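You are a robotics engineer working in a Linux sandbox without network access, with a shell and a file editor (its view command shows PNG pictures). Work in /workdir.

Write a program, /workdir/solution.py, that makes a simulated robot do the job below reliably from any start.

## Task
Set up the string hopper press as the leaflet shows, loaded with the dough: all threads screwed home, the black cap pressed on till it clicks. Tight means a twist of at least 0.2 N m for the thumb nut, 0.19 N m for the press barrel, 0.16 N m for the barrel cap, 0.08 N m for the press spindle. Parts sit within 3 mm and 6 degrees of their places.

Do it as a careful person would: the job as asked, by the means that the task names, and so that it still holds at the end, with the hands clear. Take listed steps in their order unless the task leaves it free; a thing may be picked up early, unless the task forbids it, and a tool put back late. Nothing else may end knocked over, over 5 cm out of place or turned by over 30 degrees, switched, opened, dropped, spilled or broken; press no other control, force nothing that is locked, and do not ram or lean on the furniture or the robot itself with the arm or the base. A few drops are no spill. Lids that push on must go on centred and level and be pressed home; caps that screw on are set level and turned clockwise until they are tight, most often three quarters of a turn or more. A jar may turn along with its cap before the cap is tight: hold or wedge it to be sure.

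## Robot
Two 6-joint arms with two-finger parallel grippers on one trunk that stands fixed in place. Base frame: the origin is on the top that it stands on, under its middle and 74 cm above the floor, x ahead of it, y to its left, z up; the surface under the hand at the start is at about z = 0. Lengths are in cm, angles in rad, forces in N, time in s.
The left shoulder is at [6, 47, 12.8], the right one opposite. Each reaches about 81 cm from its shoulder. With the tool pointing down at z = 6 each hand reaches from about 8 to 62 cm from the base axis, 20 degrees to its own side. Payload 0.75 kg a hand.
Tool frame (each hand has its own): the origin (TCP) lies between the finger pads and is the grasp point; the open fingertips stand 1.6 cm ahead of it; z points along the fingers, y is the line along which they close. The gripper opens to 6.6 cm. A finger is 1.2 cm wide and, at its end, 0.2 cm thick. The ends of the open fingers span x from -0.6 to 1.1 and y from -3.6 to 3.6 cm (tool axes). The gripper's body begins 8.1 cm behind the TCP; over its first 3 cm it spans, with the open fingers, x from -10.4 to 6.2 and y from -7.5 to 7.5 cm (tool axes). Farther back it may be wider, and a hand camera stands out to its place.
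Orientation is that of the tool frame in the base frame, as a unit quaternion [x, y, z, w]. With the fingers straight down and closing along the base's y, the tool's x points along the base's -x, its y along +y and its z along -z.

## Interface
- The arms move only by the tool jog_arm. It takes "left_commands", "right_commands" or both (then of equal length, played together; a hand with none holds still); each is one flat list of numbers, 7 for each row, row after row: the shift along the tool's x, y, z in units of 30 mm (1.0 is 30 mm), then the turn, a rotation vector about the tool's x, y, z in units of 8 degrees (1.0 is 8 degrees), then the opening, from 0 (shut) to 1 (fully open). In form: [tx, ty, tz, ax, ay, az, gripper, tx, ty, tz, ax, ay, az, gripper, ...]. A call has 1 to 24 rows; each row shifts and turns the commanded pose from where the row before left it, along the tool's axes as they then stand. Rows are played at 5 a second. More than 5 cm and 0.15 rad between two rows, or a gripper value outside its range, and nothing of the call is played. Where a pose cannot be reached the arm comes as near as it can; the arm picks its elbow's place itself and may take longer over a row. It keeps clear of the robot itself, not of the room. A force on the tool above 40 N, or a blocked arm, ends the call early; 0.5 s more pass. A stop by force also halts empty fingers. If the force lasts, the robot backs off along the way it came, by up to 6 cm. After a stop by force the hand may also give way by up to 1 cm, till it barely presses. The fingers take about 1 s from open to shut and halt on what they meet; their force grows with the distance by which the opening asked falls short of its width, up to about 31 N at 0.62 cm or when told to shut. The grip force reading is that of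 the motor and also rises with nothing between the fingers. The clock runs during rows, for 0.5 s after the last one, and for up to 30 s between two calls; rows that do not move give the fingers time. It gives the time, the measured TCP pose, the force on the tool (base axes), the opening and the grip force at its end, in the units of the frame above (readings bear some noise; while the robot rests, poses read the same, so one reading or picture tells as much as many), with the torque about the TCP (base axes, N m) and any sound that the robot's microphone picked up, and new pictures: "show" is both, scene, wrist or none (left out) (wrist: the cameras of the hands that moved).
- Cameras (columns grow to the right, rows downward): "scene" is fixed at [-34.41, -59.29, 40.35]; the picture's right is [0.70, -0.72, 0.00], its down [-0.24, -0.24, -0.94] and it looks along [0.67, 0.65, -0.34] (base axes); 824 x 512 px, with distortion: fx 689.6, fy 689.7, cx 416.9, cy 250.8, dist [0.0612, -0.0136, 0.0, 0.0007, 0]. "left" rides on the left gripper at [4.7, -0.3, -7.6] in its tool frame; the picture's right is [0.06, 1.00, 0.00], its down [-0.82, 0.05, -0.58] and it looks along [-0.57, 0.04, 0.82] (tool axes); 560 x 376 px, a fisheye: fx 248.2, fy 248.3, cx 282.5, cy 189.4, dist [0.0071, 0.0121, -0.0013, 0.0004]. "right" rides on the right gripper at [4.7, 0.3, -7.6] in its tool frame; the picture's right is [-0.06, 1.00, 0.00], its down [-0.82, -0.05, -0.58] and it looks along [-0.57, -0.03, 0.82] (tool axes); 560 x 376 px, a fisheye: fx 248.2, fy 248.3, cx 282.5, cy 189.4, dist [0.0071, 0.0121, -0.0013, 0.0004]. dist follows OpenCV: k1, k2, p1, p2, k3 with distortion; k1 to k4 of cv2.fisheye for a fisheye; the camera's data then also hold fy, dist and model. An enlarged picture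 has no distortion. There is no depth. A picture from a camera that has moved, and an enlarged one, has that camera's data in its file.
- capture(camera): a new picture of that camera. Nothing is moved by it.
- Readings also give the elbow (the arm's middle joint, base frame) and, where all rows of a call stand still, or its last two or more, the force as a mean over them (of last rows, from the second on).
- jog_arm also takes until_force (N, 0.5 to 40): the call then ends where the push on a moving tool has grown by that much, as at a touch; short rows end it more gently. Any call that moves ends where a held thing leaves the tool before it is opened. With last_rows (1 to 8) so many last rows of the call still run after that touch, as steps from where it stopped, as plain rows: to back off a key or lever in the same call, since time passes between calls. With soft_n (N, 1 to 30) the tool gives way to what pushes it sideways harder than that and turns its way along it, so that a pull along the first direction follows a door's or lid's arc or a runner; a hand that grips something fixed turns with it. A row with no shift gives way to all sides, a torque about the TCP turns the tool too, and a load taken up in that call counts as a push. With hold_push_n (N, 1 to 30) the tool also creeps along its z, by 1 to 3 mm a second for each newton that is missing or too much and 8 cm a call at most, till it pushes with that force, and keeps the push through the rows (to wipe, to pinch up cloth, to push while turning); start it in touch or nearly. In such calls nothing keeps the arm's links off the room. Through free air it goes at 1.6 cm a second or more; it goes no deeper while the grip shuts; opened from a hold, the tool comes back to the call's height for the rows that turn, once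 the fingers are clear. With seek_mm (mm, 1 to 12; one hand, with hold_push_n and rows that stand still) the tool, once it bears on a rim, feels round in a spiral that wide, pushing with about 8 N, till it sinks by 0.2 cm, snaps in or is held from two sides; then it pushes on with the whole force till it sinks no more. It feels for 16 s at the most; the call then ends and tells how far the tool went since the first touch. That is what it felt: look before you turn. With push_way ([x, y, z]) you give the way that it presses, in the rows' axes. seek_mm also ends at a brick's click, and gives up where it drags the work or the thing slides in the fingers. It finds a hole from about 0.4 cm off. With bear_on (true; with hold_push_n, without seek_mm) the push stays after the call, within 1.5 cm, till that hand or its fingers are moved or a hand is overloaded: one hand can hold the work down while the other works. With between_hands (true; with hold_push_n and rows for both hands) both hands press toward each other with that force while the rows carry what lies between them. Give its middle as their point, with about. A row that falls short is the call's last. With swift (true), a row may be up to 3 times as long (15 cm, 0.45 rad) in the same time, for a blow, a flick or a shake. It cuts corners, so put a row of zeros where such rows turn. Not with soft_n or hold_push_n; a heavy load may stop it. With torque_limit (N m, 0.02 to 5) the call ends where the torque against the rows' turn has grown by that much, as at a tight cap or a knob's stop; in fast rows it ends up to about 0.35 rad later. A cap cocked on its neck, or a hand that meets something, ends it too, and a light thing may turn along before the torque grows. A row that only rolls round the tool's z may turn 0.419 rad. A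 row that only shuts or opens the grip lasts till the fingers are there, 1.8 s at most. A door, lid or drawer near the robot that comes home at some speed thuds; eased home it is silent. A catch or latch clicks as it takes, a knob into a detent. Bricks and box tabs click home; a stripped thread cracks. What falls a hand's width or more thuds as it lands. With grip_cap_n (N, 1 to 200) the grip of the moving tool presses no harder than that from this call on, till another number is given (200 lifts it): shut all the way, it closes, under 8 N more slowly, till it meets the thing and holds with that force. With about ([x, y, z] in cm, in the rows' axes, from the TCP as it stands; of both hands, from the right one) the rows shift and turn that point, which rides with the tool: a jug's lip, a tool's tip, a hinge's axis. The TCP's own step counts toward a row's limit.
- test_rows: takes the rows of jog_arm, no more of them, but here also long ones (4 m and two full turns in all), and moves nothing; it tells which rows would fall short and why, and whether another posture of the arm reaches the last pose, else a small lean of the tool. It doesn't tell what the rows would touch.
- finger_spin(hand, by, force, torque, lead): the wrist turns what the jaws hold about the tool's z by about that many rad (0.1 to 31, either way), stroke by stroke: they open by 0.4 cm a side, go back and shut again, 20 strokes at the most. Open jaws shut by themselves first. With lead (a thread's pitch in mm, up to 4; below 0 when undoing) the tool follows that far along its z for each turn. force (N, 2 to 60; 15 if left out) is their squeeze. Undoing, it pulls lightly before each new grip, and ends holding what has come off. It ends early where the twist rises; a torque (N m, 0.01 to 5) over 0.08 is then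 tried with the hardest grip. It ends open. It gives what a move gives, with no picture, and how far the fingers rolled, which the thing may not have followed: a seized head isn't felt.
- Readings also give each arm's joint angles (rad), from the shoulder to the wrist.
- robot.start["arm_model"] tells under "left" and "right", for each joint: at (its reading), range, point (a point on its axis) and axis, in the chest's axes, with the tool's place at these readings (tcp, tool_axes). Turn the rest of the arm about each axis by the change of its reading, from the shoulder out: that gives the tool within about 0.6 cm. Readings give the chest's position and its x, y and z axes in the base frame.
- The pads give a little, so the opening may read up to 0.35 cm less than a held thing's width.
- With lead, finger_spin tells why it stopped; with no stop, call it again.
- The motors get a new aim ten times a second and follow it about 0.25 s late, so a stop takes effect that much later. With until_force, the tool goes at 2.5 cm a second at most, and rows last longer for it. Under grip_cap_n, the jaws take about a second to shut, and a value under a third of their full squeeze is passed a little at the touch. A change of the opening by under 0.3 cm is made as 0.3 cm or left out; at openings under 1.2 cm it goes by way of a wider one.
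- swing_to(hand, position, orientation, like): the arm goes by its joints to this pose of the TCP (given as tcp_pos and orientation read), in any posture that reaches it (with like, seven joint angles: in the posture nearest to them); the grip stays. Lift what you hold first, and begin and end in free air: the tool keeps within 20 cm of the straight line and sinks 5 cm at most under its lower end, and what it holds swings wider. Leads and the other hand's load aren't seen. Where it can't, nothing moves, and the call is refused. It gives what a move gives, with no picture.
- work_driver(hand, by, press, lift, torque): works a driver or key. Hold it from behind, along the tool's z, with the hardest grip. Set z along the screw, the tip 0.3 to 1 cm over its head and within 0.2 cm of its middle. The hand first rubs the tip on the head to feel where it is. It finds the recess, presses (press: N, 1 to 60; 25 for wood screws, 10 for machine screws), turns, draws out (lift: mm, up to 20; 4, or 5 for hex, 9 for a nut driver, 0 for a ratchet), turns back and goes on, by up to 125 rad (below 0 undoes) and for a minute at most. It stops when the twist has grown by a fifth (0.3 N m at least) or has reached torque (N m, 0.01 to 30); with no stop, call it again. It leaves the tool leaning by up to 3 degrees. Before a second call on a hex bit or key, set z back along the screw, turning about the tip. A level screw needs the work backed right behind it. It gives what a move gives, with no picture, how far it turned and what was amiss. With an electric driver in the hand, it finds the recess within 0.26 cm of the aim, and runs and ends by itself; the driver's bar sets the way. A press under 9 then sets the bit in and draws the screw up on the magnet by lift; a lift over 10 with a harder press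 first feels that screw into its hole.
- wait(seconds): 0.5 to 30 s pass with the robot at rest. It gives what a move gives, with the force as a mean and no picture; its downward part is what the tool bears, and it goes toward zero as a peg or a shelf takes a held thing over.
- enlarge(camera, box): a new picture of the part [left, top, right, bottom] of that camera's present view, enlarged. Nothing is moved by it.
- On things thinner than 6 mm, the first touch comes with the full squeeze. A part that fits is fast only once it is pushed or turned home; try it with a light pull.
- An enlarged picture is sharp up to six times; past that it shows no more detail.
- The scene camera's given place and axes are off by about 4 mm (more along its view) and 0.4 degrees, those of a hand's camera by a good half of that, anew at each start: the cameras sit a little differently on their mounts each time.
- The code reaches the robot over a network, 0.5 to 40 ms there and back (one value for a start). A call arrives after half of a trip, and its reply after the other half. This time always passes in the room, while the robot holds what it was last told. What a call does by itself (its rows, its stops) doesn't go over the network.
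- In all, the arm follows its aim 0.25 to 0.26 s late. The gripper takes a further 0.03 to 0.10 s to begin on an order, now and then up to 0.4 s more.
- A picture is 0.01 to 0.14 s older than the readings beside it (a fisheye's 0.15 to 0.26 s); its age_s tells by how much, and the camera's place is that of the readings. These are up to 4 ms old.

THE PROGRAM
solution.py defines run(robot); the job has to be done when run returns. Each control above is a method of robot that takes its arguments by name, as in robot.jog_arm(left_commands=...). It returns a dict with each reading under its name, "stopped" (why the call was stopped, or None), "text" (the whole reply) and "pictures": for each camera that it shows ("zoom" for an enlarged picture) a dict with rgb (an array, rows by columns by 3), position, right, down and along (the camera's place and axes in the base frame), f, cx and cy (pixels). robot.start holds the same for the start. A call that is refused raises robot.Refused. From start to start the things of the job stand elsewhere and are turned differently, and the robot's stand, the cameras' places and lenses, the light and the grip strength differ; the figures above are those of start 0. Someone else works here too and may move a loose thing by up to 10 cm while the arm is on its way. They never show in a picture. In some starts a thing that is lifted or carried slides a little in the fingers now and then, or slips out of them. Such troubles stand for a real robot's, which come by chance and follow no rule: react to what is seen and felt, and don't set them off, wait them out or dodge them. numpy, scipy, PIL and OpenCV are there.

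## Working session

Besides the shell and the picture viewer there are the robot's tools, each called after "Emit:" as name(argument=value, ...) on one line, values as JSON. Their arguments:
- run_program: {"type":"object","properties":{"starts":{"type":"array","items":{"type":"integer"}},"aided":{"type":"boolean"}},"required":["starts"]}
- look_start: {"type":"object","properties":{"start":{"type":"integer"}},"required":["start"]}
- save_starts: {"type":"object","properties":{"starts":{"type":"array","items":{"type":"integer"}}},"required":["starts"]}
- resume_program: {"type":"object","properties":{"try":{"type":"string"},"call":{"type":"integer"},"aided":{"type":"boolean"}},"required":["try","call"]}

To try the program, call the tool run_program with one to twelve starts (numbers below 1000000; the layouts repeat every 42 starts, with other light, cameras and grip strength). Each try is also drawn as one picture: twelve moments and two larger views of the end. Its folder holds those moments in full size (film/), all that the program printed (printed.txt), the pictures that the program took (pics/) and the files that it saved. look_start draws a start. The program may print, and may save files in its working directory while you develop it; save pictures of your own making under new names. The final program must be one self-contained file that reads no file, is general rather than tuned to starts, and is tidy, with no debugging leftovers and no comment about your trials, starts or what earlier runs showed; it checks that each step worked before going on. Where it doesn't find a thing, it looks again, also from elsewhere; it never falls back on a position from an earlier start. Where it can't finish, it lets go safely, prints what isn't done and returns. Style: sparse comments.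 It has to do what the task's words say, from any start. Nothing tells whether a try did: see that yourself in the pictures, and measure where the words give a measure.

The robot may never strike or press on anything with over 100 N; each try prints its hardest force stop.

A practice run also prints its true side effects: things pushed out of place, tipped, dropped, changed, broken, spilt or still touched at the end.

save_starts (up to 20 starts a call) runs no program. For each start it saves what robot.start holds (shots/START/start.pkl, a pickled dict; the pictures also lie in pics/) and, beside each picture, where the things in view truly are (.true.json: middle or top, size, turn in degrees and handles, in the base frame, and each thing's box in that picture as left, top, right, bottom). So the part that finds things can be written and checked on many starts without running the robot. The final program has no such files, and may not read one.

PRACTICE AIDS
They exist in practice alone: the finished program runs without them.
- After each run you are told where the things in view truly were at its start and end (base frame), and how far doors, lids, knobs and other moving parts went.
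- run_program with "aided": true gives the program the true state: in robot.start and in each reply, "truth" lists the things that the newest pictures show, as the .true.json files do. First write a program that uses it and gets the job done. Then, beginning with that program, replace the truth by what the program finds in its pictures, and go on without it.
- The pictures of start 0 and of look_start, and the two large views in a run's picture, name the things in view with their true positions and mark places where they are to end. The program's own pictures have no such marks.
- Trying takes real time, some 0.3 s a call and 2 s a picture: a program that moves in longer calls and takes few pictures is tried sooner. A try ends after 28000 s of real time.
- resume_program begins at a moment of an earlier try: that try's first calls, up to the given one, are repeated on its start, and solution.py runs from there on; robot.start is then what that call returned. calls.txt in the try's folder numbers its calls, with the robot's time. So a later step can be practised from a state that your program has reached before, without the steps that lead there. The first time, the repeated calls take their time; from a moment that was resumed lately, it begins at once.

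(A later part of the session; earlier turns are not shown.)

```bash
cd /workdir && cat src/a_geometry.py src/b_solids.py src/c_parts.py
```

```text
"""Assembles the string hopper press with two arms, guided by the hand cameras."""
import copy
import os
from collections import namedtuple
from functools import lru_cache

os.environ.setdefault("OPENBLAS_NUM_THREADS", "1")

import cv2
import numpy as np
from scipy.spatial.transform import Rotation

cv2.setNumThreads(1)
X, Y, Z = np.eye(3)
DEG = np.pi / 180
norm = np.linalg.norm


def unit(v):
    v = np.asarray(v, float)
    return v / (norm(v, axis=-1, keepdims=True) + 1e-12)


def cross(a, b):
    a, b = np.asarray(a), np.asarray(b)
    return a[..., [1, 2, 0]] * b[..., [2, 0, 1]] - a[..., [2, 0, 1]] * b[..., [1, 2, 0]]


def turn(vector):
    return cv2.Rodrigues(np.array(vector, float))[0]


def turn_vector(R):
    return Rotation.from_matrix(R[:3, :3]).as_rotvec()


def frame(R=None, p=None):
    M = np.eye(4)
    if R is not None:
        M[:3, :3] = R
    if p is not None:
        M[:3, 3] = p
    return M


def shift(x=0.0, y=0.0, z=0.0):
    return frame(p=(x, y, z))


def spin(angle, axis=Z):
    return frame(turn(axis * angle))


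def inverse(M):
    return frame(M[:3, :3].T, -M[:3, :3].T @ M[:3, 3])


def carry(M, points):
    return np.asarray(points, float) @ M[:3, :3].T + M[:3, 3]


def moved(M, by):
    return frame(M[:3, :3], M[:3, 3] + by)


def orthonormal(R):
    u, _, v = np.linalg.svd(R)
    return u @ v


def angle_between(a, b):
    return float(np.arctan2(norm(cross(a, b)), np.dot(a, b)))


def swing(a, b):
    """The shortest rotation that takes direction a to direction b."""
    axis = cross(a, b)
    if norm(axis) < 1e-9:
        axis = cross(a, X if abs(a[0]) < 0.9 else Y)
    return turn(unit(axis) * angle_between(a, b))


def heading(angle):
    return np.array([np.cos(angle), np.sin(angle), 0.0])


def wrap(angle, period=2 * np.pi):
    return (angle + period / 2) % period - period / 2


def difference(A, B):
    """Shift and turn, in the outer axes, that lead from frame B to frame A."""
    return np.r_[A[:3, 3] - B[:3, 3], turn_vector(A[:3, :3] @ B[:3, :3].T)]


def stepped(M, step):
    return frame(turn(step[3:]) @ M[:3, :3], M[:3, 3] + step[:3])


# ---------------------------------------------------------------- solids

class Lathe:
    """A solid of revolution about z; its outline runs anticlockwise in (r, z)."""

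    def __init__(self, outline, faint=()):
        self.v = np.array(outline, float)
        self.d = np.roll(self.v, -1, 0) - self.v
        self.length = norm(self.d, axis=1)
        self.n = self.d[:, ::-1] * [1, -1] / self.length[:, None]
        before = np.roll(self.n, 1, 0)
        self.bend = np.arctan2(before[:, 0] * self.n[:, 1] - before[:, 1] * self.n[:, 0],
                               (before * self.n).sum(1))
        self.sharp = abs(self.bend) > 0.42
        self.sharp[list(faint)] = False
        self.face = self.v[:, 0] + self.d[:, 0] / 2 > 1e-6
        self.low = np.array([-self.v[:, 0].max()] * 2 + [self.v[:, 1].min()])
        self.high = np.array([self.v[:, 0].max()] * 2 + [self.v[:, 1].max()])

    def edges(self, eye, step):
        """Creases and outlines seen from the eye: points, tangents, outward normals, tags."""
        r, z = self.v.T
        count = np.where(r > 0, np.maximum(8, 2 * np.pi * r / step), 0).astype(int)
        i = np.repeat(np.arange(len(r)), count)
        a = (np.arange(len(i)) - (np.cumsum(count) - count)[i] + 0.37 * i) / count[i] * 2 * np.pi
        c, s = np.cos(a), np.sin(a)
        sight = np.c_[eye[0] * c + eye[1] * s - r[i], eye[2] - z[i]]
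        f0, f1 = (sight * self.n[i - 1]).sum(1) > 0, (sight * self.n[i]).sum(1) > 0
        keep = (self.sharp[i] & f0 & f1) | ((self.bend[i] > 0) & (f0 != f1))
        i, c, s = i[keep], c[keep], s[keep]
        n = unit(self.n[i - 1] + self.n[i])
        rims = (np.c_[r[i] * c, r[i] * s, z[i]], np.c_[-s, c, 0 * c],
                np.c_[n[:, 0] * c, n[:, 0] * s, n[:, 1]], i + 0.0)
        cosine = ((self.n * self.v).sum(1) - self.n[:, 1] * eye[2]) / (self.n[:, 0] * np.hypot(*eye[:2]) + 1e-9)
        count = np.where(self.face & (abs(cosine) < 1) & (self.n[:, 0] > 0), self.length / step + 0.5, 0).astype(int)
        i = np.repeat(np.arange(len(r)), count)
        u = np.tile((np.arange(len(i)) - (np.cumsum(count) - count)[i] + 0.5) / count[i], 2)
        a = np.arctan2(eye[1], eye[0]) + np.r_[np.arccos(cosine[i]), -np.arccos(cosine[i])]
        i, c, s = np.tile(i, 2), np.cos(a), np.sin(a)
        p, d, n = self.v[i] + u[:, None] * self.d[i], self.d[i] / self.length[i, None], self.n[i]
        sides = [np.c_[w[:, 0] * c, w[:, 0] * s, w[:, 1]] for w in (p, d, n)] + [i + u]
        return [np.concatenate(pair) for pair in zip(rims, sides)]

    def first_hit(self, eye, rays):
        v, d, (nr, nz) = self.v[self.face], self.d[self.face], self.n[self.face].T
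        c = nr * v[:, 0] + nz * (v[:, 1] - eye[2])
        flat, mixed, own = (rays[:, :2] ** 2).sum(1)[:, None], (rays[:, :2] @ eye[:2])[:, None], eye[:2] @ eye[:2]
        up = rays[:, 2:]
        A, B, C = nr ** 2 * flat - (nz * up) ** 2 + 1e-12, nr ** 2 * mixed + nz * up * c, nr ** 2 * own - c ** 2
        root = np.sqrt(np.maximum(B * B - A * C, 0))
        best = np.inf
        for t in ((-B - root) / A, (-B + root) / A):
            r = np.sqrt(np.maximum(own + t * (2 * mixed + t * flat), 0)) - v[:, 0]
            z = eye[2] + t * up - v[:, 1]
            along = (r * d[:, 0] + z * d[:, 1]) / (d ** 2).sum(1)
            good = (t > 0) & (along >= 0) & (along <= 1) & (abs(r * nr + z * nz) < 1e-4)
            best = np.minimum(best, np.where(good, t, np.inf).min(1))
        return best

    def distance(self, points):
        q = np.c_[np.hypot(points[:, 0], points[:, 1]), points[:, 2]][:, None] - self.v
        u = np.clip((q * self.d).sum(2) / self.length ** 2, 0, 1)
        gap = norm(q - u[..., None] * self.d, axis=2)[:, self.face].min(1)
        z = q[..., 1]
        crossed = ((z > 0) != (z > self.d[:, 1])) & (q[..., 0] < z * self.d[:, 0] / (self.d[:, 1] + 1e-12))
        return np.where(crossed.sum(1) % 2, -gap, gap)


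def slab(eye, rays, low, high):
    a, b = (low - eye) / (rays + 1e-12), (high - eye) / (rays + 1e-12)
    near, far = np.minimum(a, b).max(1), np.maximum(a, b).min(1)
    return np.where((near < far) & (far > 0), near, np.inf)


class Block:
    def __init__(self, low, high, drawn=True):
        self.low, self.high, self.drawn = np.array(low, float), np.array(high, float), drawn

    def edges(self, eye, step):
        found = [[np.zeros((0, 3))] * 3 + [np.zeros(0)]]
        ends = self.low, self.high
        for k in range(3 * self.drawn):
            i, j = (k + 1) % 3, (k + 2) % 3
            count = max(1, int((self.high[k] - self.low[k]) / step))
            for a, b in ((0, 0), (0, 1), (1, 0), (1, 1)):
                if (eye[i] - ends[a][i]) * (a - 0.5) > 0 or (eye[j] - ends[b][j]) * (b - 0.5) > 0:
                    p, t, n = np.zeros((3, count, 3))
                    p[:, k] = self.low[k] + (np.arange(count) + 0.5) / count * (self.high[k] - self.low[k])
                    p[:, i], p[:, j], t[:, k], n[:, i], n[:, j] = ends[a][i], ends[b][j], 1, a - 0.5, b - 0.5
                    found.append([p, t, n, np.zeros(count)])
        return [np.concatenate(column) for column in zip(*found)]

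    def first_hit(self, eye, rays):
        return slab(eye, rays, self.low, self.high)

    def distance(self, points):
        out = np.maximum(self.low - points, points - self.high)
        return norm(np.maximum(out, 0), axis=1) + np.minimum(out.max(1), 0)


class Wire:
    """A line drawn on a face that looks toward `out`."""

    def __init__(self, corners, out=Z):
        self.corners, self.out = np.array(corners, float), unit(out)
        self.low, self.high = self.corners.min(0), self.corners.max(0)

    def edges(self, eye, step):
        d = np.diff(self.corners, axis=0)
        ends = np.r_[0, np.cumsum(norm(d, axis=1))]
        count = max(6, int(ends[-1] / step))
        tag = np.interp((np.arange(count) + 0.5) / count * ends[-1], ends, np.arange(len(ends)))
        i = tag.astype(int)
        return [self.corners[i] + d[i] * (tag - i)[:, None], unit(d[i]), np.tile(self.out, (count, 1)), tag]

    def first_hit(self, eye, rays):
        return np.full(len(rays), np.inf)

    def distance(self, points):
        return np.full(len(points), np.inf)


class Squashed:
    """A solid made thinner by a factor along one direction."""

    def __init__(self, solid, way, factor):
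        self.solid, self.low, self.high = solid, solid.low, solid.high
        self.squash, self.stretch = (np.eye(3) + (k - 1) * np.outer(way, way) for k in (factor, 1 / factor))

    def edges(self, eye, step):
        p, t, n, tag = self.solid.edges(eye @ self.stretch, step)
        return p @ self.squash, unit(t @ self.squash), unit(n @ self.stretch), tag

    def first_hit(self, eye, rays):
        return self.solid.first_hit(eye @ self.stretch, rays @ self.stretch)


CORNERS = np.indices((2, 2, 2)).reshape(3, -1).T
COLOURS = [None, "brass", "steel", "white", "red", "black"]


class Shape:
    """Several solids, each in a frame of its own."""

    def __init__(self, *pieces, colour=None):
        self.pieces = [(p, np.eye(4), colour) if not isinstance(p, tuple) else (*p, colour)[:3] for p in pieces]
        corners = np.array([carry(M, np.where(CORNERS, solid.high, solid.low)) for solid, M, _ in self.pieces])
        self.boxes = np.stack([corners.min(1), corners.max(1)], 1)
        self.low, self.high = corners.min((0, 1)), corners.max((0, 1))
        self.corners = np.where(CORNERS, self.high, self.low)
        self.middle, self.radius = (self.low + self.high) / 2, norm(self.high - self.low) / 2

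    def placed(self, M):
        return Shape(*[(solid, M @ own, colour) for solid, own, colour in self.pieces])

    def __add__(self, other):
        return Shape(*self.pieces, *other.pieces)

    def first_hit(self, eye, rays):
        best = np.full(len(rays), np.inf)
        for solid, M, _ in self.pieces:
            o, d = (eye - M[:3, 3]) @ M[:3, :3], rays @ M[:3, :3]
            near = np.flatnonzero(slab(o, d, solid.low - 0.01, solid.high + 0.01) < best)
            if len(near):
                best[near] = np.minimum(best[near], solid.first_hit(o, d[near]))
        return best

    def edges(self, eye, step):
        found = []
        for k, (solid, M, colour) in enumerate(self.pieces):
            p, t, n, tag = solid.edges((eye - M[:3, 3]) @ M[:3, :3], step)
            found.append([carry(M, p), t @ M[:3, :3].T, n @ M[:3, :3].T, tag + 100 * k,
                          np.full(len(p), COLOURS.index(colour))])
        p, t, n, tag, colour = [np.concatenate(column) for column in zip(*found)]
        behind = self.first_hit(eye, p + 0.02 * n - eye)
        t *= np.where((cross(p - eye, t) * n).sum(1) > 0, 1, -1)[:, None]
        seen = behind > 1
        return p[seen], t[seen], np.where(np.isinf(behind), colour, 0)[seen], tag[seen]

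    def distance(self, points, within=3.0):
        best = np.full(len(points), within, float)
        low, high = points - best[:, None], points + best[:, None]
        close = ((self.boxes[:, 0] < high.max(0)) & (self.boxes[:, 1] > low.min(0))).all(1)
        for k in np.flatnonzero(close):
            (solid, M, _), box = self.pieces[k], self.boxes[k]
            near = np.flatnonzero((low[:, 2] < box[1, 2]) & (high[:, 0] > box[0, 0]) & (low[:, 0] < box[1, 0])
                                  & (high[:, 1] > box[0, 1]) & (low[:, 1] < box[1, 1]))
            if len(near):
                best[near] = np.minimum(best[near], solid.distance((points[near] - M[:3, 3]) @ M[:3, :3]))
        return best


# ---------------------------------------------------------------- the kit (cm)

PLATE, POST_TOP, STUD_TOP, POST_SPAN = 2.2, 7.0, 9.0, 7.2
AXIS = shift(0, 2.9, 0)
POSTS = [AXIS @ shift(side * POST_SPAN) for side in (-1, 1)]
NESTS = {name: shift(x, -5.7, PLATE) for name, x in (("star disc", -6.6), ("ribbon disc", 0), ("noodle disc", 6.6))}


def ring(r):
    return Lathe([(r, 0), (r + 0.335, 0), (r + 0.335, 0.275), (r + 0.29, 0.275), (r, 0.03)], faint=range(5))


POST = Lathe([(0, PLATE), (1.29, PLATE), (1.29, 2.5), (0.79, 2.78), (0.79, POST_TOP), (0.36, POST_TOP),
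              (0.36, 8.9), (0.3, STUD_TOP), (0, STUD_TOP)], faint=(2, 5, 6))
FITTINGS = ([(ring(2.115), M) for M in NESTS.values()] + [(ring(3.718), AXIS @ shift(z=PLATE))]
            + [(POST, M) for M in POSTS])
BASE = Shape(*FITTINGS, colour="brass")
PLATE_SOLID = Shape(Block((-10.5, -9.4, 0), (10.5, 9.4, PLATE)))


def circle(r, at=(0, 0), count=24):
    a = np.arange(count) * 2 * np.pi / count
    return np.c_[np.cos(a), np.sin(a)] * r + at


def figure(corners, z):
    return Wire(np.c_[corners, np.full(len(corners), z)][np.r_[:len(corners), 0]])


def square(half):
    return half * np.array([(1, 1), (-1, 1), (-1, -1), (1, -1)])


CUP = Lathe([(0, 0), (1.92, 0), (2.0, 0.08), (2.0, 1.08), (1.79, 1.08), (1.79, 0.28), (0, 0.28)], faint=[1])
STAR = circle(1, count=12) * np.tile([[1.17], [0.504]], (6, 1))
SLOT = square(1) * (1.105, 0.135) + (0, 0.4)
SHAPES = {
    "star disc": Shape(CUP, figure(STAR, 0.3), colour="brass"),
    "ribbon disc": Shape(CUP, figure(SLOT, 0.3), figure(-SLOT, 0.3), colour="brass"),
    "noodle disc": Shape(CUP, *[figure(circle(0.36, at), 0.3) for at in circle(0.88, count=3)], colour="brass"),
    "steel disc": Shape(CUP),
    "saucer": Shape(Lathe([(0, 0), (3.31, 0), (4.37, 1.13), (4.6, 2.0), (4.49, 2.0), (4.27, 1.17), (3.25, 0.1), (0, 0.1)],
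                          faint=(2, 5))),
    "bridge": Shape(Block((-8.8, -2.79, 0), (8.8, 2.79, 0.48)),
                    Lathe([(1.74, 0.48), (2.51, 0.48), (2.51, 1.41), (2.2, 1.41), (2.08, 1.29), (2.08, 0.91), (1.74, 0.91)],
                          faint=(0, 4, 5)),
                    *[figure(circle(0.47, (x, 0)), 0.48) for x in (-POST_SPAN, POST_SPAN)], colour="brass"),
    "nut": Shape(Lathe([(0.55, 0), (0.79, 0), (0.79, 0.6), (1.4, 0.6), (1.4, 1.8), (0.416, 1.8), (0.416, 0.13)]),
                 colour="brass"),
    "dough": Shape(Lathe([(0, 0), (1.35, 0), (1.62, 0.15), (1.7, 0.5), (1.7, 4.3), (1.62, 4.65), (1.35, 4.8), (0, 4.8)],
                         faint=range(8)), colour="white"),
    "barrel": Shape(Lathe([(2.59, 0), (2.85, 0), (2.85, 1.41), (2.4, 1.41), (2.4, 8.54), (2.2, 8.54), (2.09, 8.4),
                           (2.09, 1.0), (2.59, 1.0)]), colour="brass"),
    "piston": Shape(Lathe([(0, 0), (1.83, 0), (2.01, 0.19), (2.01, 1.23), (0.7, 1.23), (0.7, 2.83), (0, 2.83)],
                          faint=(1, 2)), colour="brass"),
    "cap": Shape(Lathe([(2.5, 0), (2.85, 0), (2.85, 1.72), (1.3, 1.72), (1.3, 3.32), (0.93, 3.32), (0.735, 3.12),
                        (0.735, 1.1), (2.5, 1.1)]), colour="brass"),
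    "spindle": Shape(Lathe([(0, 0), (0.47, 0), (0.675, 0.2), (0.675, 4.37), (1.38, 4.37), (1.38, 5.77), (0, 5.77)]),
                     Block((-0.48, -0.48, 5.77), (0.48, 0.48, 7.33)),
                     Lathe([(0, 7.33), (0.295, 7.33), (0.295, 8.13), (0.17, 8.28), (0, 8.28)]), colour="brass"),
    "wheel": Shape(Lathe(circle(0.48, (3.62, 0.5), 16)), Lathe([(0, 0), (1.305, 0), (1.305, 1.56), (0, 1.56)]),
                   Block((-3.2, -0.29, 0.26), (3.2, 0.29, 0.68)), Block((-0.29, -3.2, 0.26), (0.29, 3.2, 0.68)),
                   figure(square(0.543), 1.56), colour="red"),
    "black cap": Shape(Lathe([(0.36, 0), (1.0, 0), (1.0, 1.31), (0.7, 1.62), (0, 1.62), (0, 1.1), (0.36, 1.1)]),
                       colour="black"),
}
FOLDS = {"star disc": 6, "ribbon disc": 2, "noodle disc": 3, "bridge": 2, "spindle": 4, "wheel": 4}
```

```bash
cd /workdir && cat src/d_view.py src/e_arm.py
```

```text
# ---------------------------------------------------------------- pictures

class View:
    """One picture; `pose` is the camera's frame in the base frame."""

    def __init__(self, picture):
        self.rgb = picture["rgb"]
        self.pose = frame(orthonormal(np.array([picture[k] for k in ("right", "down", "along")]).T),
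                          picture["position"])
        self.f = np.array([picture["f"], picture.get("fy", picture["f"])])
        self.centre = np.array([picture["cx"], picture["cy"]])
        self.fisheye = np.array(picture["dist"][:4]) if picture.get("model") == "fisheye" else None
        self.size = np.array(self.rgb.shape[1::-1])
        self.free = np.ones(self.rgb.shape[:2], np.uint8)

    @lru_cache(32)
    def reduced(self, factor):
        small = copy.copy(self)
        small.size, small.f, small.centre = self.size // factor, self.f / factor, (self.centre + 0.5) / factor - 0.5
        small.rgb, small.free = (cv2.resize(m[:small.size[1] * factor, :small.size[0] * factor], small.size,
                                            interpolation=cv2.INTER_AREA) for m in (self.rgb, self.free))
        return small

    def bulge(self, angle):
        return 1 + np.polyval(np.r_[self.fisheye[::-1], 0], angle ** 2)

    def pixels(self, points):
        """Points in the camera's axes to pixels."""
        if self.fisheye is None:
            return points[..., :2] / np.maximum(points[..., 2:], 1e-3) * self.f + self.centre
        r = norm(points[..., :2], axis=-1, keepdims=True) + 1e-9
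        angle = np.arctan2(r, points[..., 2:])
        return points[..., :2] / r * angle * self.bulge(angle) * self.f + self.centre

    def rays(self, pixels):
        flat = (np.asarray(pixels, float) - self.centre) / self.f
        if self.fisheye is None:
            return unit(np.concatenate([flat, np.ones_like(flat[..., :1])], -1))
        angle = r = norm(flat, axis=-1, keepdims=True) + 1e-9
        for _ in range(6):
            angle = r / self.bulge(angle)
        return np.concatenate([flat / r * np.sin(angle), np.cos(angle)], -1)

    def project(self, points):
        return self.pixels(carry(inverse(self.pose), points))

    def ground(self, pixels, z):
        rays, eye = self.rays_out(pixels), self.pose[:3, 3]
        return eye + rays * ((z - eye[2]) / np.minimum(rays[..., 2], -1e-3))[..., None]

    def shows(self, pixels, border=3):
        inside = ((pixels > border) & (pixels < self.size - 1 - border)).all(-1)
        u = np.clip(pixels, 0, self.size - 1).astype(int)
        return inside & (self.free[u[..., 1], u[..., 0]] > 0)

    def rays_out(self, pixels):
        return self.rays(pixels) @ self.pose[:3, :3].T

    @lru_cache(6)
    def light(self, blur):
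        """The logarithms of red, green and blue."""
        return cv2.split(cv2.GaussianBlur(np.log(self.rgb.astype(np.float32) + 14), (0, 0), blur))

    def sample(self, picture, points):
        """A picture's values at a grid of points, and where they are seen."""
        pixels = self.project(points).astype(np.float32)
        return cv2.remap(picture, pixels, None, cv2.INTER_LINEAR), self.shows(pixels)

    @lru_cache(16)
    def tensor(self, blur):
        """Colour structure tensor (xx, xy, yy) in units of the picture's usual grain."""
        r, g, b = self.light(blur)
        light = cv2.merge([(r + g + b) / 3, (r - b) * 0.8, (r + b) * 0.6 - g * 1.2])
        gx, gy = (cv2.Sobel(light, cv2.CV_32F, *d, scale=blur / 8) for d in ((1, 0), (0, 1)))
        J = cv2.merge([cv2.transform(m, np.ones((1, 3))) for m in (gx * gx, gx * gy, gy * gy)])
        usual = np.median((J[::4, ::4, 0] + J[::4, ::4, 2])[self.rgb[::4, ::4].max(2) > 40], overwrite_input=True)
        return J / np.float32(np.clip(np.nan_to_num(usual) * 9, 0.012 ** 2, 0.03 ** 2))

    @lru_cache(16)
    def tint(self, colour, blur):
        r, g, b = self.light(blur)
        return {"brass": g - b + 1.5 * np.maximum(g - 5.2, 0), "steel": b - r, "red": r - g, "white": b, "black": -r}[colour]

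    @lru_cache(4)
    def responses(self, blur, spread):
        """Edge strength across each of eight directions, thickened by `spread` pixels."""
        J, maps = self.tensor(blur), []
        for a in np.arange(8) * np.pi / 8:
            c, s = np.cos(2 * a), np.sin(2 * a)
            lead = np.maximum(cv2.transform(J, np.array([[1.25 * c - 0.25, 2.5 * s, -1.25 * c - 0.25]])), 0)
            m = cv2.dilate(lead / (lead + 1), np.ones((spread, spread), np.uint8))
            m = cv2.GaussianBlur(m, (0, 0), spread / 3)
            maps.append(np.where(self.free > 0, m - 0.6 * cv2.blur(m, (8 * spread, 8 * spread)), 0))
        return np.array(maps, np.float32)


def outline(view, shape, pose, spacing, others=None):
    """Visible edges of a shape: points, pixels, outward normals, and the colour inside its contour."""
    local = inverse(pose) @ view.pose
    eye = local[:3, 3]
    p, t, colour, tag = shape.edges(eye, spacing * norm(eye - shape.middle) / view.f[0])
    back = inverse(local)
    pixels = view.pixels(carry(back, p))
    along = view.pixels(carry(back, p + 0.01 * t)) - pixels
    points = carry(pose, p)
    keep = view.shows(pixels)
    if others is not None and keep.any():
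        behind = others.first_hit(view.pose[:3, 3], points - view.pose[:3, 3])
        keep &= behind > 0.995
        colour = np.where(np.isinf(behind), colour, 0)
    return points[keep], pixels[keep], unit(along[keep, ::-1] * [-1, 1]), colour[keep], tag[keep]


def peaks(view, pixels, normals, colour, reach, blur):
    """Edge peaks along each normal: their offsets in pixels and their strengths from 0 to 1."""
    steps = np.arange(-reach, reach + 0.1, 0.5 * blur)
    at = (pixels[:, None] + steps[:, None] * normals[:, None]).astype(np.float32)
    J = cv2.remap(view.tensor(blur), at, None, cv2.INTER_LINEAR)
    nx, ny = normals[:, :1], normals[:, 1:]
    across = J[..., 0] * nx * nx + 2 * J[..., 1] * nx * ny + J[..., 2] * ny * ny
    lead = np.maximum(across - 5 * (J[..., 0] + J[..., 2] - across), 0)[:, 1:-1]
    e = np.sqrt(np.maximum(across, 0))
    a, b, c = e[:, :-2], e[:, 1:-1], e[:, 2:]
    top = (b > a) & (b >= c) & view.shows(at[:, 1:-1], 1)
    offsets = steps[1:-1] + 0.25 * blur * np.where(top, (a - c) / np.minimum(a - 2 * b + c, -1e-9), 0)
    strength = np.where(top, lead / (lead + 1), 0)
    for k in set(colour) - {0}:
        tint = cv2.remap(view.tint(COLOURS[k], blur), at[colour == k], None, cv2.INTER_LINEAR)
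        strength[colour == k] *= np.clip(0.3 + 12 * (tint[:, :-2] - tint[:, 2:]), 0.05, 1)
    best = np.argsort(-strength * np.exp(-0.5 * (offsets / reach) ** 2), 1)[:, :5]
    return np.take_along_axis(offsets, best, 1), np.take_along_axis(strength, best, 1)


def sensitivity(view, points, normals, about):
    """How far each edge point moves along its normal for a shift and a turn about a point."""
    local = carry(inverse(view.pose), points)
    here = view.pixels(local)
    push = np.stack([((view.pixels(local + 1e-3 * axis) - here) * normals).sum(1) for axis in (X, Y, Z)], 1)
    push = push @ view.pose[:3, :3].T * 1e3
    return np.c_[push, cross(points - about, push)]


class Fit:
    def __init__(self, pose, score=0.0, count=0, information=None):
        self.pose, self.score, self.count = pose, score, count
        self.information = np.zeros((6, 6)) if information is None else information

    def merit(self):
        return (self.score - 0.1) * np.sqrt(self.count)


def belief(pose, place, angle, axes=None):
    """Information matrix for a frame known to within `place` cm and `angle` rad along its own axes."""
    R = pose[:3, :3] if axes is None else axes
    information = np.zeros((6, 6))
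    information[:3, :3] = R @ np.diag(np.ones(3) / np.square(place)) @ R.T
    information[3:, 3:] = R @ np.diag(np.ones(3) / np.square(angle)) @ R.T
    return information


def refine(views, shape, pose, prior, slack=6.0, others=None, anchor=None, spacing=5.0, finest=0.9):
    """Pulls a shape's edges onto those of the pictures, from `slack` pixels off."""
    anchor = pose if anchor is None else anchor
    sigma, result = max(slack, finest), Fit(pose)
    for last in range(2):
        while True:
            blur = 2.0 if sigma > 4.5 else 1.0
            found = []
            for view in views:
                points, pixels, normals, colour, _ = outline(view, shape, pose, spacing, others)
                if len(points):
                    found.append((sensitivity(view, points, normals, pose[:3, 3]),
                                  *peaks(view, pixels, normals, colour, 2.5 * sigma + 2, blur)))
            if sum(len(f[0]) for f in found) < 12:
                return Fit(pose)
            J, offsets, strength = [np.concatenate(column) for column in zip(*found)]
            step, off = np.zeros(6), difference(pose, anchor)
            trust = min(0.25, 60 / len(J)) / sigma ** 2
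            for _ in range(6):
                miss = offsets - (J @ step)[:, None]
                like = strength * np.exp(-0.5 * (miss / sigma) ** 2)
                share = like / (like.sum(1, keepdims=True) + 0.25)
                information = (J.T * share.sum(1)) @ J * trust
                step += np.linalg.solve(information + prior, J.T @ (share * miss).sum(1) * trust - prior @ (off + step))
            pose = stepped(pose, step)
            result = Fit(pose, float(like.max(1).mean()), len(J), information)
            if sigma <= finest:
                break
            sigma = max(finest, sigma * 0.6)
    return result


def search(view, shape, poses, reach, others=None, stride=3, keep=3, spacing=7.0):
    """Slides each guess over the picture by up to `reach` pixels and returns the best ones."""
    maps = view.responses(1.0 if stride < 4 else 2.0, stride + 1 - stride % 2 + 2)
    pad = int(reach) + stride
    padded = np.pad(maps, ((0, 0), (pad, pad), (pad, pad)))
    width, area = padded.shape[2], padded[0].size
    steps = np.arange(-(int(reach) // stride), int(reach) // stride + 1) * stride
    du, dv = (g.ravel() for g in np.meshgrid(steps, steps))
    found = []
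    for pose in poses:
        _, pixels, normals, colour, _ = outline(view, shape, pose, spacing, others)
        count = len(pixels)
        if count < 12:
            continue
        if count > 240:
            some = np.linspace(0, count - 1, 240).astype(int)
            pixels, normals = pixels[some], normals[some]
        way = np.round(np.arctan2(normals[:, 1], normals[:, 0]) / (np.pi / 8)).astype(int) % 8
        u, v = np.round(pixels + pad).astype(int).T
        score = padded.take((way * area + v * width + u)[:, None] + (dv * width + du)).mean(0)
        score -= 0.04 * (du ** 2 + dv ** 2) / max(reach, 1) ** 2
        k, middle = score.argmax(), pixels.mean(0)
        slide = view.pose @ frame(swing(view.rays(middle), view.rays(middle + [du[k], dv[k]]))) @ inverse(view.pose)
        found.append((Fit(slide @ pose, float(score[k]), count), pose))
    return sorted(found, key=lambda f: -f[0].score * f[0].count ** 0.3)[:keep]


def match(views, shape, guesses, place, angle, others=None, axes=None, keep=3):
    """The best fit of a shape that lies about `place` cm and `angle` rad from one of the guesses."""
    view, best = views[-1], Fit(guesses[0])
    scale = view.f[0] / norm(carry(guesses[0], shape.middle) - view.pose[:3, 3])
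    reach = min(2.5 * np.max(place) * scale + 3, 150)
    stride = 2 if reach < 20 else 3 if reach < 45 else 5
    for start, guess in search(view, shape, guesses, reach, others, stride, keep):
        fit = refine(views, shape, start.pose, belief(guess, place, angle, axes), stride + 2.5, others, guess)
        best = max(best, fit, key=Fit.merit)
    return best


# ---------------------------------------------------------------- arms

class Trouble(Exception):
    """A step went wrong and may be tried again."""


UPPER_ARM, FOREARM, HAND, CROOK, WIDEST = 30.585, 29.97, 19.97, 0.1958, 6.6
LOWEST = np.array([-3.0, -1.75, 0.36, -2.2, 0.2, -3.0])
HIGHEST = np.array([3.0, 1.17, 3.0, 2.2, 2.16, 3.0])
LEVERS = np.array([45.0, 45, 35, 20, 20, 8])


def about(angle, i, j):
    R = np.zeros(np.shape(angle) + (3, 3))
    R[..., i, i] = R[..., j, j] = np.cos(angle)
    R[..., j, i], R[..., i, j], R[..., 3 - i - j, 3 - i - j] = np.sin(angle), -np.sin(angle), 1
    return R


def about_y(angle):
    return about(angle, 2, 0)


def about_z(angle):
    return about(angle, 0, 1)


class Arm:
    """One arm. Joints are as the motors read them; poses are where the tool truly is."""

    def __init__(self, robot, hand, arms):
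        self.robot, self.hand, self.arms = robot, hand, arms
        self.side = 1 if hand == "left" else -1
        self.signs = np.array([-self.side, 1, 1, -self.side, 1, -self.side])
        self.shoulder = np.add(robot.start["arm_model"][hand]["point"][1], robot.start["chest position"])
        self.faults = np.zeros(FAULTS.shape)
        self.read(robot.start)
        self.lens = View(robot.start["pictures"][hand])
        self.bracket = inverse(self.bare(self.q)[0]) @ self.lens.pose
        self.aim, self.drift, self.synced = self.q.copy(), np.zeros(6), False
        self.opening = min(self.gap / WIDEST, 1.0)
        self.load, self.clicked, self.slipped = None, False, False

    @property
    def mount(self):
        return frame(turn(self.faults[13:]), self.faults[10:13]) @ self.bracket

    def read(self, reply):
        key = self.hand + "_"
        if key + "joint angles" not in reply:
            return
        q = np.delete(reply[key + "joint angles"], 2) * self.signs
        J = self.jacobian(q)[:3]
        miss = reply[key + "tcp_pos"] - self.bare(q)[0][:3, 3]
        self.q = q + J.T @ np.linalg.solve(J @ J.T + 1500 * np.eye(3), miss)
        self.gap, self.squeeze = reply[key + "finger_gap"], reply[key + "finger_force"]
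        self.force = np.array(reply.get(key + "mean force", reply[key + "ft_force"]))
        self.twist = -np.dot(reply[key + "torque"], self.bare(q)[0][:3, 2])

    def bare(self, q):
        """Tool frames, elbows and wrists for ideal joints."""
        q = np.asarray(q, float)
        swivel = about_z(q[..., 0])
        elbow = self.shoulder + UPPER_ARM * (swivel @ about_y(q[..., 1] + CROOK))[..., 2]
        R = swivel @ about_y(q[..., 1] + q[..., 2])
        wrist = elbow + FOREARM * R[..., 2]
        R = R @ about_z(q[..., 3]) @ about_y(q[..., 4]) @ about_z(q[..., 5])
        M = np.zeros(q.shape[:-1] + (4, 4))
        M[..., :3, :3], M[..., :3, 3], M[..., 3, 3] = R, wrist + HAND * R[..., 2], 1
        return M, elbow, wrist

    def true_joints(self, q, faults=None):
        return q + fault_terms(np.asarray(q, float)) @ (self.faults if faults is None else faults)

    def tool(self, q=None):
        return self.bare(self.true_joints(self.q if q is None else q))[0]

    def jacobian(self, q):
        M = self.bare(q + 1e-5 * np.eye(7, 6, -1))[0]
        w = (M[1:, :3, :3] @ M[0, :3, :3].T)[:, [2, 0, 1], [1, 2, 0]]
        return np.c_[M[1:, :3, 3] - M[0, :3, 3], w].T * 1e5

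    def solve(self, M):
        """Joints for true tool poses, and whether they lie within the arm's range."""
        M = np.asarray(M)
        w = M[..., :3, 3] - HAND * M[..., :3, 2] - self.shoulder
        swivel = np.arctan2(w[..., 1], w[..., 0])
        bend = np.arccos(np.clip(((w ** 2).sum(-1) - UPPER_ARM ** 2 - FOREARM ** 2) / (2 * UPPER_ARM * FOREARM), -1, 1))
        upper = (np.arctan2(norm(w[..., :2], axis=-1), w[..., 2])
                 - np.arctan2(FOREARM * np.sin(bend), UPPER_ARM + FOREARM * np.cos(bend)))
        R = np.swapaxes(about_z(swivel) @ about_y(upper + bend), -1, -2) @ M[..., :3, :3]
        ideal = np.stack([swivel, upper - CROOK, bend + CROOK, np.arctan2(R[..., 1, 2], R[..., 0, 2]),
                          np.arccos(np.clip(R[..., 2, 2], -1, 1)), np.arctan2(R[..., 2, 1], -R[..., 2, 0])], -1)
        q = ideal
        for _ in range(3):
            q = q + ideal - self.true_joints(q)
        return q, ((q > LOWEST) & (q < HIGHEST)).all(-1) & (bend > 0.05)

    def call(self, name, **arguments):
        try:
            reply = getattr(self.robot, name)(**arguments)
        except self.robot.Refused as refusal:
            raise Trouble(f"{name} was refused: {refusal}") from None
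        for arm in self.arms:
            arm.read(reply)
        self.clicked |= any(line.startswith("heard") and ("snap" in line or "click" in line)
                            for line in reply["text"].split("\n"))
        self.slipped |= "left the tool" in (reply["stopped"] or "")
        return reply

    def lose_aim(self):
        self.aim, self.drift, self.synced = self.q.copy(), np.zeros(6), False

    def sync(self):
        """In free air: names the present pose as the commanded one, so that it is known again."""
        if not self.synced:
            aim = self.q + self.play(self.q).mean(0)
            M = self.bare(aim)[0]
            self.call("swing_to", hand=self.hand, position=M[:3, 3].tolist(),
                      orientation=Rotation.from_matrix(M[:3, :3]).as_quat().tolist(),
                      like=np.insert(aim * self.signs, 2, 0).tolist())
            self.aim, self.drift, self.synced = aim, np.zeros(6), True

    def play(self, q):
        """By how much the aim has to lead each joint before it slides down and before it slides up."""
        reach = UPPER_ARM * np.sin(q[1] + CROOK) + FOREARM * np.sin(q[1] + q[2])
        return 1e-3 * np.array([[-3, -8 - 0.72 * reach, -14, -3.5, -5, -4], [3, 0, 0, 3.5, 5, 4]])

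    def send(self, aims, **options):
        """Plays joint aims as rows, one each fifth of a second."""
        reply = None
        while len(aims):
            rows, here, last = [], self.bare(self.aim)[0], self.aim
            while len(aims) and len(rows) < 24:
                for share in 0.7 ** np.arange(12):
                    aim = last + share * (aims[0] - last)
                    step = inverse(here) @ self.bare(aim)[0]
                    if norm(step[:3, 3]) < 4.8 and norm(turn_vector(step)) < 0.147:
                        break
                aims = aims[1:] if share == 1 else aims
                rows.append([*(step[:3, 3] / 3), *(turn_vector(step) / (8 * DEG)), self.opening])
                here, last = here @ step, aim
            reply = self.call("jog_arm", **{self.hand + "_commands": np.ravel(rows).tolist()}, **options)
            self.aim = last
            if reply["stopped"] or "as far as the arm can" in reply["text"]:
                self.lose_aim()
                raise Trouble(f"the {self.hand} arm was stopped: {reply['stopped'] or 'out of reach'}")
        return reply

    def follow(self, path, speed=3.0, **options):
        """Moves through joint waypoints at up to `speed` cm a row, leading each joint by its friction."""
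        points = [self.q]
        for q in path:
            points += list(np.linspace(points[-1], q, 2 + int(abs(q - points[-1]).max() / 0.03))[1:])
        points = np.array(points)
        M = self.bare(points)[0]
        turns = Rotation.from_matrix(np.swapaxes(M[1:, :3, :3], 1, 2) @ M[:-1, :3, :3]).magnitude()
        cost = np.r_[0, np.cumsum(np.maximum(norm(np.diff(M[:, :3, 3], axis=0), axis=1) / speed, turns / 0.135) + 1e-9)]
        count = int(cost[-1] + 1)
        pace = np.r_[0.3, 0.7, np.ones(count - 2), 0.7, 0.3] if count > 2 else np.ones(count)
        marks = np.cumsum(pace) / pace.sum() * cost[-1]
        aims, lead, before = [], self.aim - self.q, self.q
        for q in np.stack([np.interp(marks, cost, joint) for joint in points.T], 1):
            low, high = self.play(q) + self.drift
            lead = np.where(q - before > 3e-4, high, np.where(q - before < -3e-4, low, np.clip(lead, low, high)))
            aims.append(q + lead)
            before = q
        return self.send(aims + aims[-1:], **options)

    def line(self, goal, speed=1.5, **options):
        start = self.tool()
        step = difference(goal, start)
        shares = np.linspace(0, 1, 2 + int(norm(step[:3]) / 1.5 + norm(step[3:]) / 0.15))[1:]
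        path, reached = self.solve([stepped(start, share * step) for share in shares])
        if not reached[-1] or abs(np.diff(np.r_[[self.q], path], axis=0)).max() > 1.0:
            raise Trouble("a straight move leaves the arm's range")
        return self.follow(path, speed, **options)

    def roll(self, angle, rate=0.4, **options):
        """Turns the last joint alone; tells whether a rising twist ended the turn."""
        count = int(abs(angle) / rate) + 1
        rows = [[0, 0, 0, 0, 0, angle / count / (8 * DEG), self.opening]] * count
        for first in range(0, count, 24):
            reply = self.call("jog_arm", **{self.hand + "_commands": np.ravel(rows[first:first + 24]).tolist()}, **options)
            if reply["stopped"]:
                self.lose_aim()
                return True
        self.aim = self.aim + angle * np.eye(6)[5]
        return False

    def rest(self, rows=1):
        """Takes the strain off the joints, so that they stop creeping."""
        return self.send([self.q + self.play(self.q).mean(0) + self.drift] * rows)

    def settle(self, goal, point=(0, 0, 0), across=0.05, along=0.1, angle=0.01, tries=10, way=Z):
        """Nudges a few joints at a time until a point of the tool is at its goal."""
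        stalls, edge = np.zeros(6), np.zeros(6)
        subsets = np.indices((2,) * 6).reshape(6, -1).T[1:]
        W = np.diag([1 / across] * 3 + [1 / angle] * 3)
        W[:3, :3] += np.outer(way, way) * (1 / along - 1 / across)
        for attempt in range(tries + 1):
            here = self.tool()
            miss = W @ difference(goal @ frame(p=point), here @ frame(p=point))
            if norm(miss) < 1.25 or attempt == tries:
                return norm(miss) < 2.5
            J = self.jacobian(self.q)
            J[:3] += cross(J[3:].T, here[:3, :3] @ point).T
            A = (W @ J) * subsets[:, None, :]
            At = np.swapaxes(A, 1, 2)
            steps = np.linalg.solve(At @ A + 300 * np.eye(6), (At @ miss)[..., None])
            scatter = (A ** 2).sum((1, 2)) * 0.0007 ** 2
            want = steps[np.argmin((((A @ steps)[..., 0] - miss) ** 2).sum(1) + scatter), :, 0]
            low, high = self.play(self.q) + self.drift
            middle, width, ways, before = (low + high) / 2, (high - low) / 2, np.sign(want), self.q
            lead = np.where(ways == edge, self.aim - before + ways * stalls * 0.12 * width,
                            middle + ways * width * np.where(abs(want) > 0.006, 0.9, 0.65))
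            lead = np.clip(np.where(ways == 0, middle, lead), middle - 4 * width, middle + 4 * width)
            self.send([before + want + lead] * 2)
            slid = (self.q - before) * ways > 0.001
            self.drift += np.where(slid, 0.2 * (self.aim - self.q - middle - ways * width), 0)
            stalls, edge = np.where(slid | (ways != edge), 0, stalls) + (~slid), ways

    def grip(self, gap, force=None, rows=1):
        self.opening = float(np.clip(gap / WIDEST, 0, 1))
        return self.send([self.aim] * rows, **({} if force is None else {"grip_cap_n": force}))

    def picture(self, points=None, margin=8, smallest=70):
        """A fisheye picture, or an enlarged one of the box round some points."""
        if points is None:
            view = View(self.call("capture", camera=self.hand)["pictures"][self.hand])
        else:
            self.lens.pose = self.tool() @ self.mount
            pixels = np.clip(self.lens.project(points), 0, self.lens.size)
            half = np.clip(np.ptp(pixels, axis=0).max() / 2 + margin, smallest / 2, 150)
            middle = np.clip((pixels.min(0) + pixels.max(0)) / 2, half, self.lens.size - half)
            box = np.r_[middle - half, middle + half].round().astype(int).tolist()
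            view = View(self.call("enlarge", camera=self.hand, box=box)["pictures"]["zoom"])
        return self.masked(view, self.q, self.gap)

    def masked(self, view, q, gap):
        """Gives a view its true pose and marks what the fingers and the rim of the lens hide."""
        view.pose, view.q, view.gap, view.arm = self.tool(q) @ self.mount, q, gap, self
        hidden = np.zeros_like(view.free)
        for side in (-1, 1):
            for corners in FINGER_COVER:
                line = np.concatenate(np.linspace(corners, np.roll(corners, -1, 0), 8, axis=1))
                pixels = view.pixels(carry(inverse(self.mount), (line + (0, gap / 2, 0)) * (1, side, 1)))
                cv2.fillPoly(hidden, [np.clip(pixels, -2e4, 2e4).round().astype(np.int32)], 1)
        if view.fisheye is not None:
            rows, columns = np.indices(hidden.shape)
            hidden[np.hypot(columns - view.centre[0], rows - view.centre[1]) > 1.09 * view.f[0]] = 1
        view.free = 1 - cv2.dilate(hidden, np.ones((5, 5), np.uint8))
        return view

    def sight_fingers(self):
        """Finds the camera's true place on the hand from the outlines of the open fingers."""
        self.grip(WIDEST, rows=2)
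        lines, views = finger_lines(self.gap), [self.picture()]
        for side in (-1, 1):
            corners = np.array([(1, 0, 1.6), (2, 1.0, -2.5), (-0.6, -0.7, -1)]) + (0, self.gap / 2, 0)
            views.append(self.picture(carry(self.tool(), corners * (1, side, 1)), 14))
        for view in views:
            view.pose, view.free = self.mount, np.ones_like(view.free)
        wide = views[0]
        points, _, normals, _, _ = outline(wide, lines, np.eye(4), 5.0)
        shifts = np.mgrid[-0.9:0.91:0.06, -0.9:0.91:0.06, -1.4:1.41:0.2].reshape(3, -1).T
        pixels = wide.pixels(carry(inverse(self.mount), points) + shifts[:, None])
        light = cv2.GaussianBlur(np.log(wide.rgb[..., 0] + np.float32(14)), (0, 0), 1.0)
        inside, outside = (cv2.remap(light, (pixels + k * normals).astype(np.float32), None, cv2.INTER_LINEAR)
                           for k in (-2, 2))
        guess = frame(p=self.mount[:3, :3] @ shifts[np.clip(outside - inside, -0.2, 0.5).mean(1).argmax()])
        fit = refine(views[1:], lines, guess, belief(guess, 0.5, 0.003), 7.0, spacing=8.0)
        if fit.score > 0.5:
            self.bracket = inverse(fit.pose) @ self.mount
        return fit.score > 0.5


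FINGER_COVER = [np.array(corners) for corners in (
    [(0.82, 0, 1.5), (0.82, 0.2, 1.5), (2.0, 2.7, -4.2), (2.7, 3.3, -5.2), (-0.2, 5.5, -9.5), (-3.4, 2, -9),
     (-2.9, 0.62, -5.4), (-0.18, 0, 1.5)],
    [(0.82, 0, 1.5), (2.7, 0.5, -4.6), (3.3, 0.7, -5.4), (3.3, 3.0, -5.4), (1.8, 4.5, -9), (0.8, 0.5, -9), (-2.9, 0.62, -5.4)])]


def finger_lines(gap):
    edges = (([(0.82, 0.188, 1.5), (1.98, 2.638, -4.2)], (1, 1, 0.3)), ([(-0.18, 0, 1.5), (-2.55, 0.664, -5)], -Y),
             ([(0.82, 0, 1.5), (-0.18, 0, 1.5)], Z - Y))
    return Shape(*[Wire(np.add(ends, (0, gap / 2, 0)) * (1, side, 1), np.multiply(out, (1, side, 1)))
                   for ends, out in edges for side in (-1, 1)], colour="black")


# likely sizes of six joint offsets, the sag of four joints, and the camera's shift and turn on the hand
FAULTS = np.array([0.02, 0.02, 0.02, 0.05, 0.03, 0.05, 0.015, 0.012, 0.015, 0.008, 0.025, 0.02, 0.05, 0.004, 0.004, 0.002])


def fault_terms(q):
    """How each fault of the arm shows in each joint."""
    upper, fore = q[..., 1] + CROOK, q[..., 1] + q[..., 2]
    sf, cf, s3, c3, s4, c4 = (f(a) for a in (fore, q[..., 3], q[..., 4]) for f in (np.sin, np.cos))
    hand = cf * c3 * s4 + sf * c4
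    terms = np.zeros(q.shape[:-1] + (6, len(FAULTS)))
    terms[..., :6] = np.eye(6)
    terms[..., 1, 6], terms[..., 2, 7] = np.sin(upper) + 0.7 * sf + 0.2 * hand - 1, sf + 0.3 * hand - 1
    terms[..., 3, 8], terms[..., 4, 9] = -sf * s3 * s4, sf * c3 * c4 + cf * s4
    return terms


class Sightings:
    """Views of the base, from which the faults of both arms are worked out."""

    def __init__(self, arms):
        self.arms, self.seen, self.places = arms, [], []

    def add(self, view, fit, anew=False):
        if anew or not self.places:
            self.places.append(np.r_[fit.pose[:2, 3], np.arctan2(fit.pose[1, 0], fit.pose[0, 0])])
        spread = np.linalg.inv(fit.information + 1e-3 * np.eye(6)) + np.diag([0.06 ** 2] * 3 + [0.003 ** 2] * 3)
        self.seen.append((self.arms.index(view.arm), len(self.places) - 1, view.q, inverse(view.pose) @ fit.pose,
                          np.linalg.cholesky(np.linalg.inv(spread)).T))

    def solve(self):
        """Returns where the base stands."""
        size = len(FAULTS)
        x = np.concatenate([arm.faults for arm in self.arms] + self.places)
        prior = np.r_[1 / FAULTS, 1 / FAULTS, np.full(len(x) - 2 * size, 1e-3)] ** 2
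        for _ in range(4):
            H, g = np.diag(prior), -prior * x * (np.arange(len(x)) < 2 * size)
            for k, epoch, q, relative, weight in self.seen:
                arm, own, place = self.arms[k], slice(k * size, (k + 1) * size), 2 * size + 3 * epoch
                joints = arm.true_joints(q, x[own])
                tool = arm.bare(joints)[0]
                seen = tool @ frame(turn(x[own][13:]), x[own][10:13]) @ arm.bracket @ relative
                miss = weight @ difference(shift(*x[place:place + 2]) @ spin(x[place + 2]), seen)
                slope, J = np.zeros((6, len(x))), arm.jacobian(joints) @ fault_terms(q)
                J[:3, 10:13] = J[3:, 13:] = tool[:3, :3]
                J[:3] += cross(J[3:].T, seen[:3, 3] - tool[:3, 3]).T
                slope[:, own], slope[[0, 1, 5], place + np.arange(3)] = J, -1
                slope, trust = weight @ slope, 1 / (1 + miss @ miss / 30)
                H, g = H + trust * slope.T @ slope, g + trust * slope.T @ miss
            x = x + np.linalg.solve(H, g)
        for k, arm in enumerate(self.arms):
            arm.faults = x[k * size:(k + 1) * size]
        self.places = list(x[2 * size:].reshape(-1, 3))
        return shift(*x[-3:-1]) @ spin(x[-1])
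```

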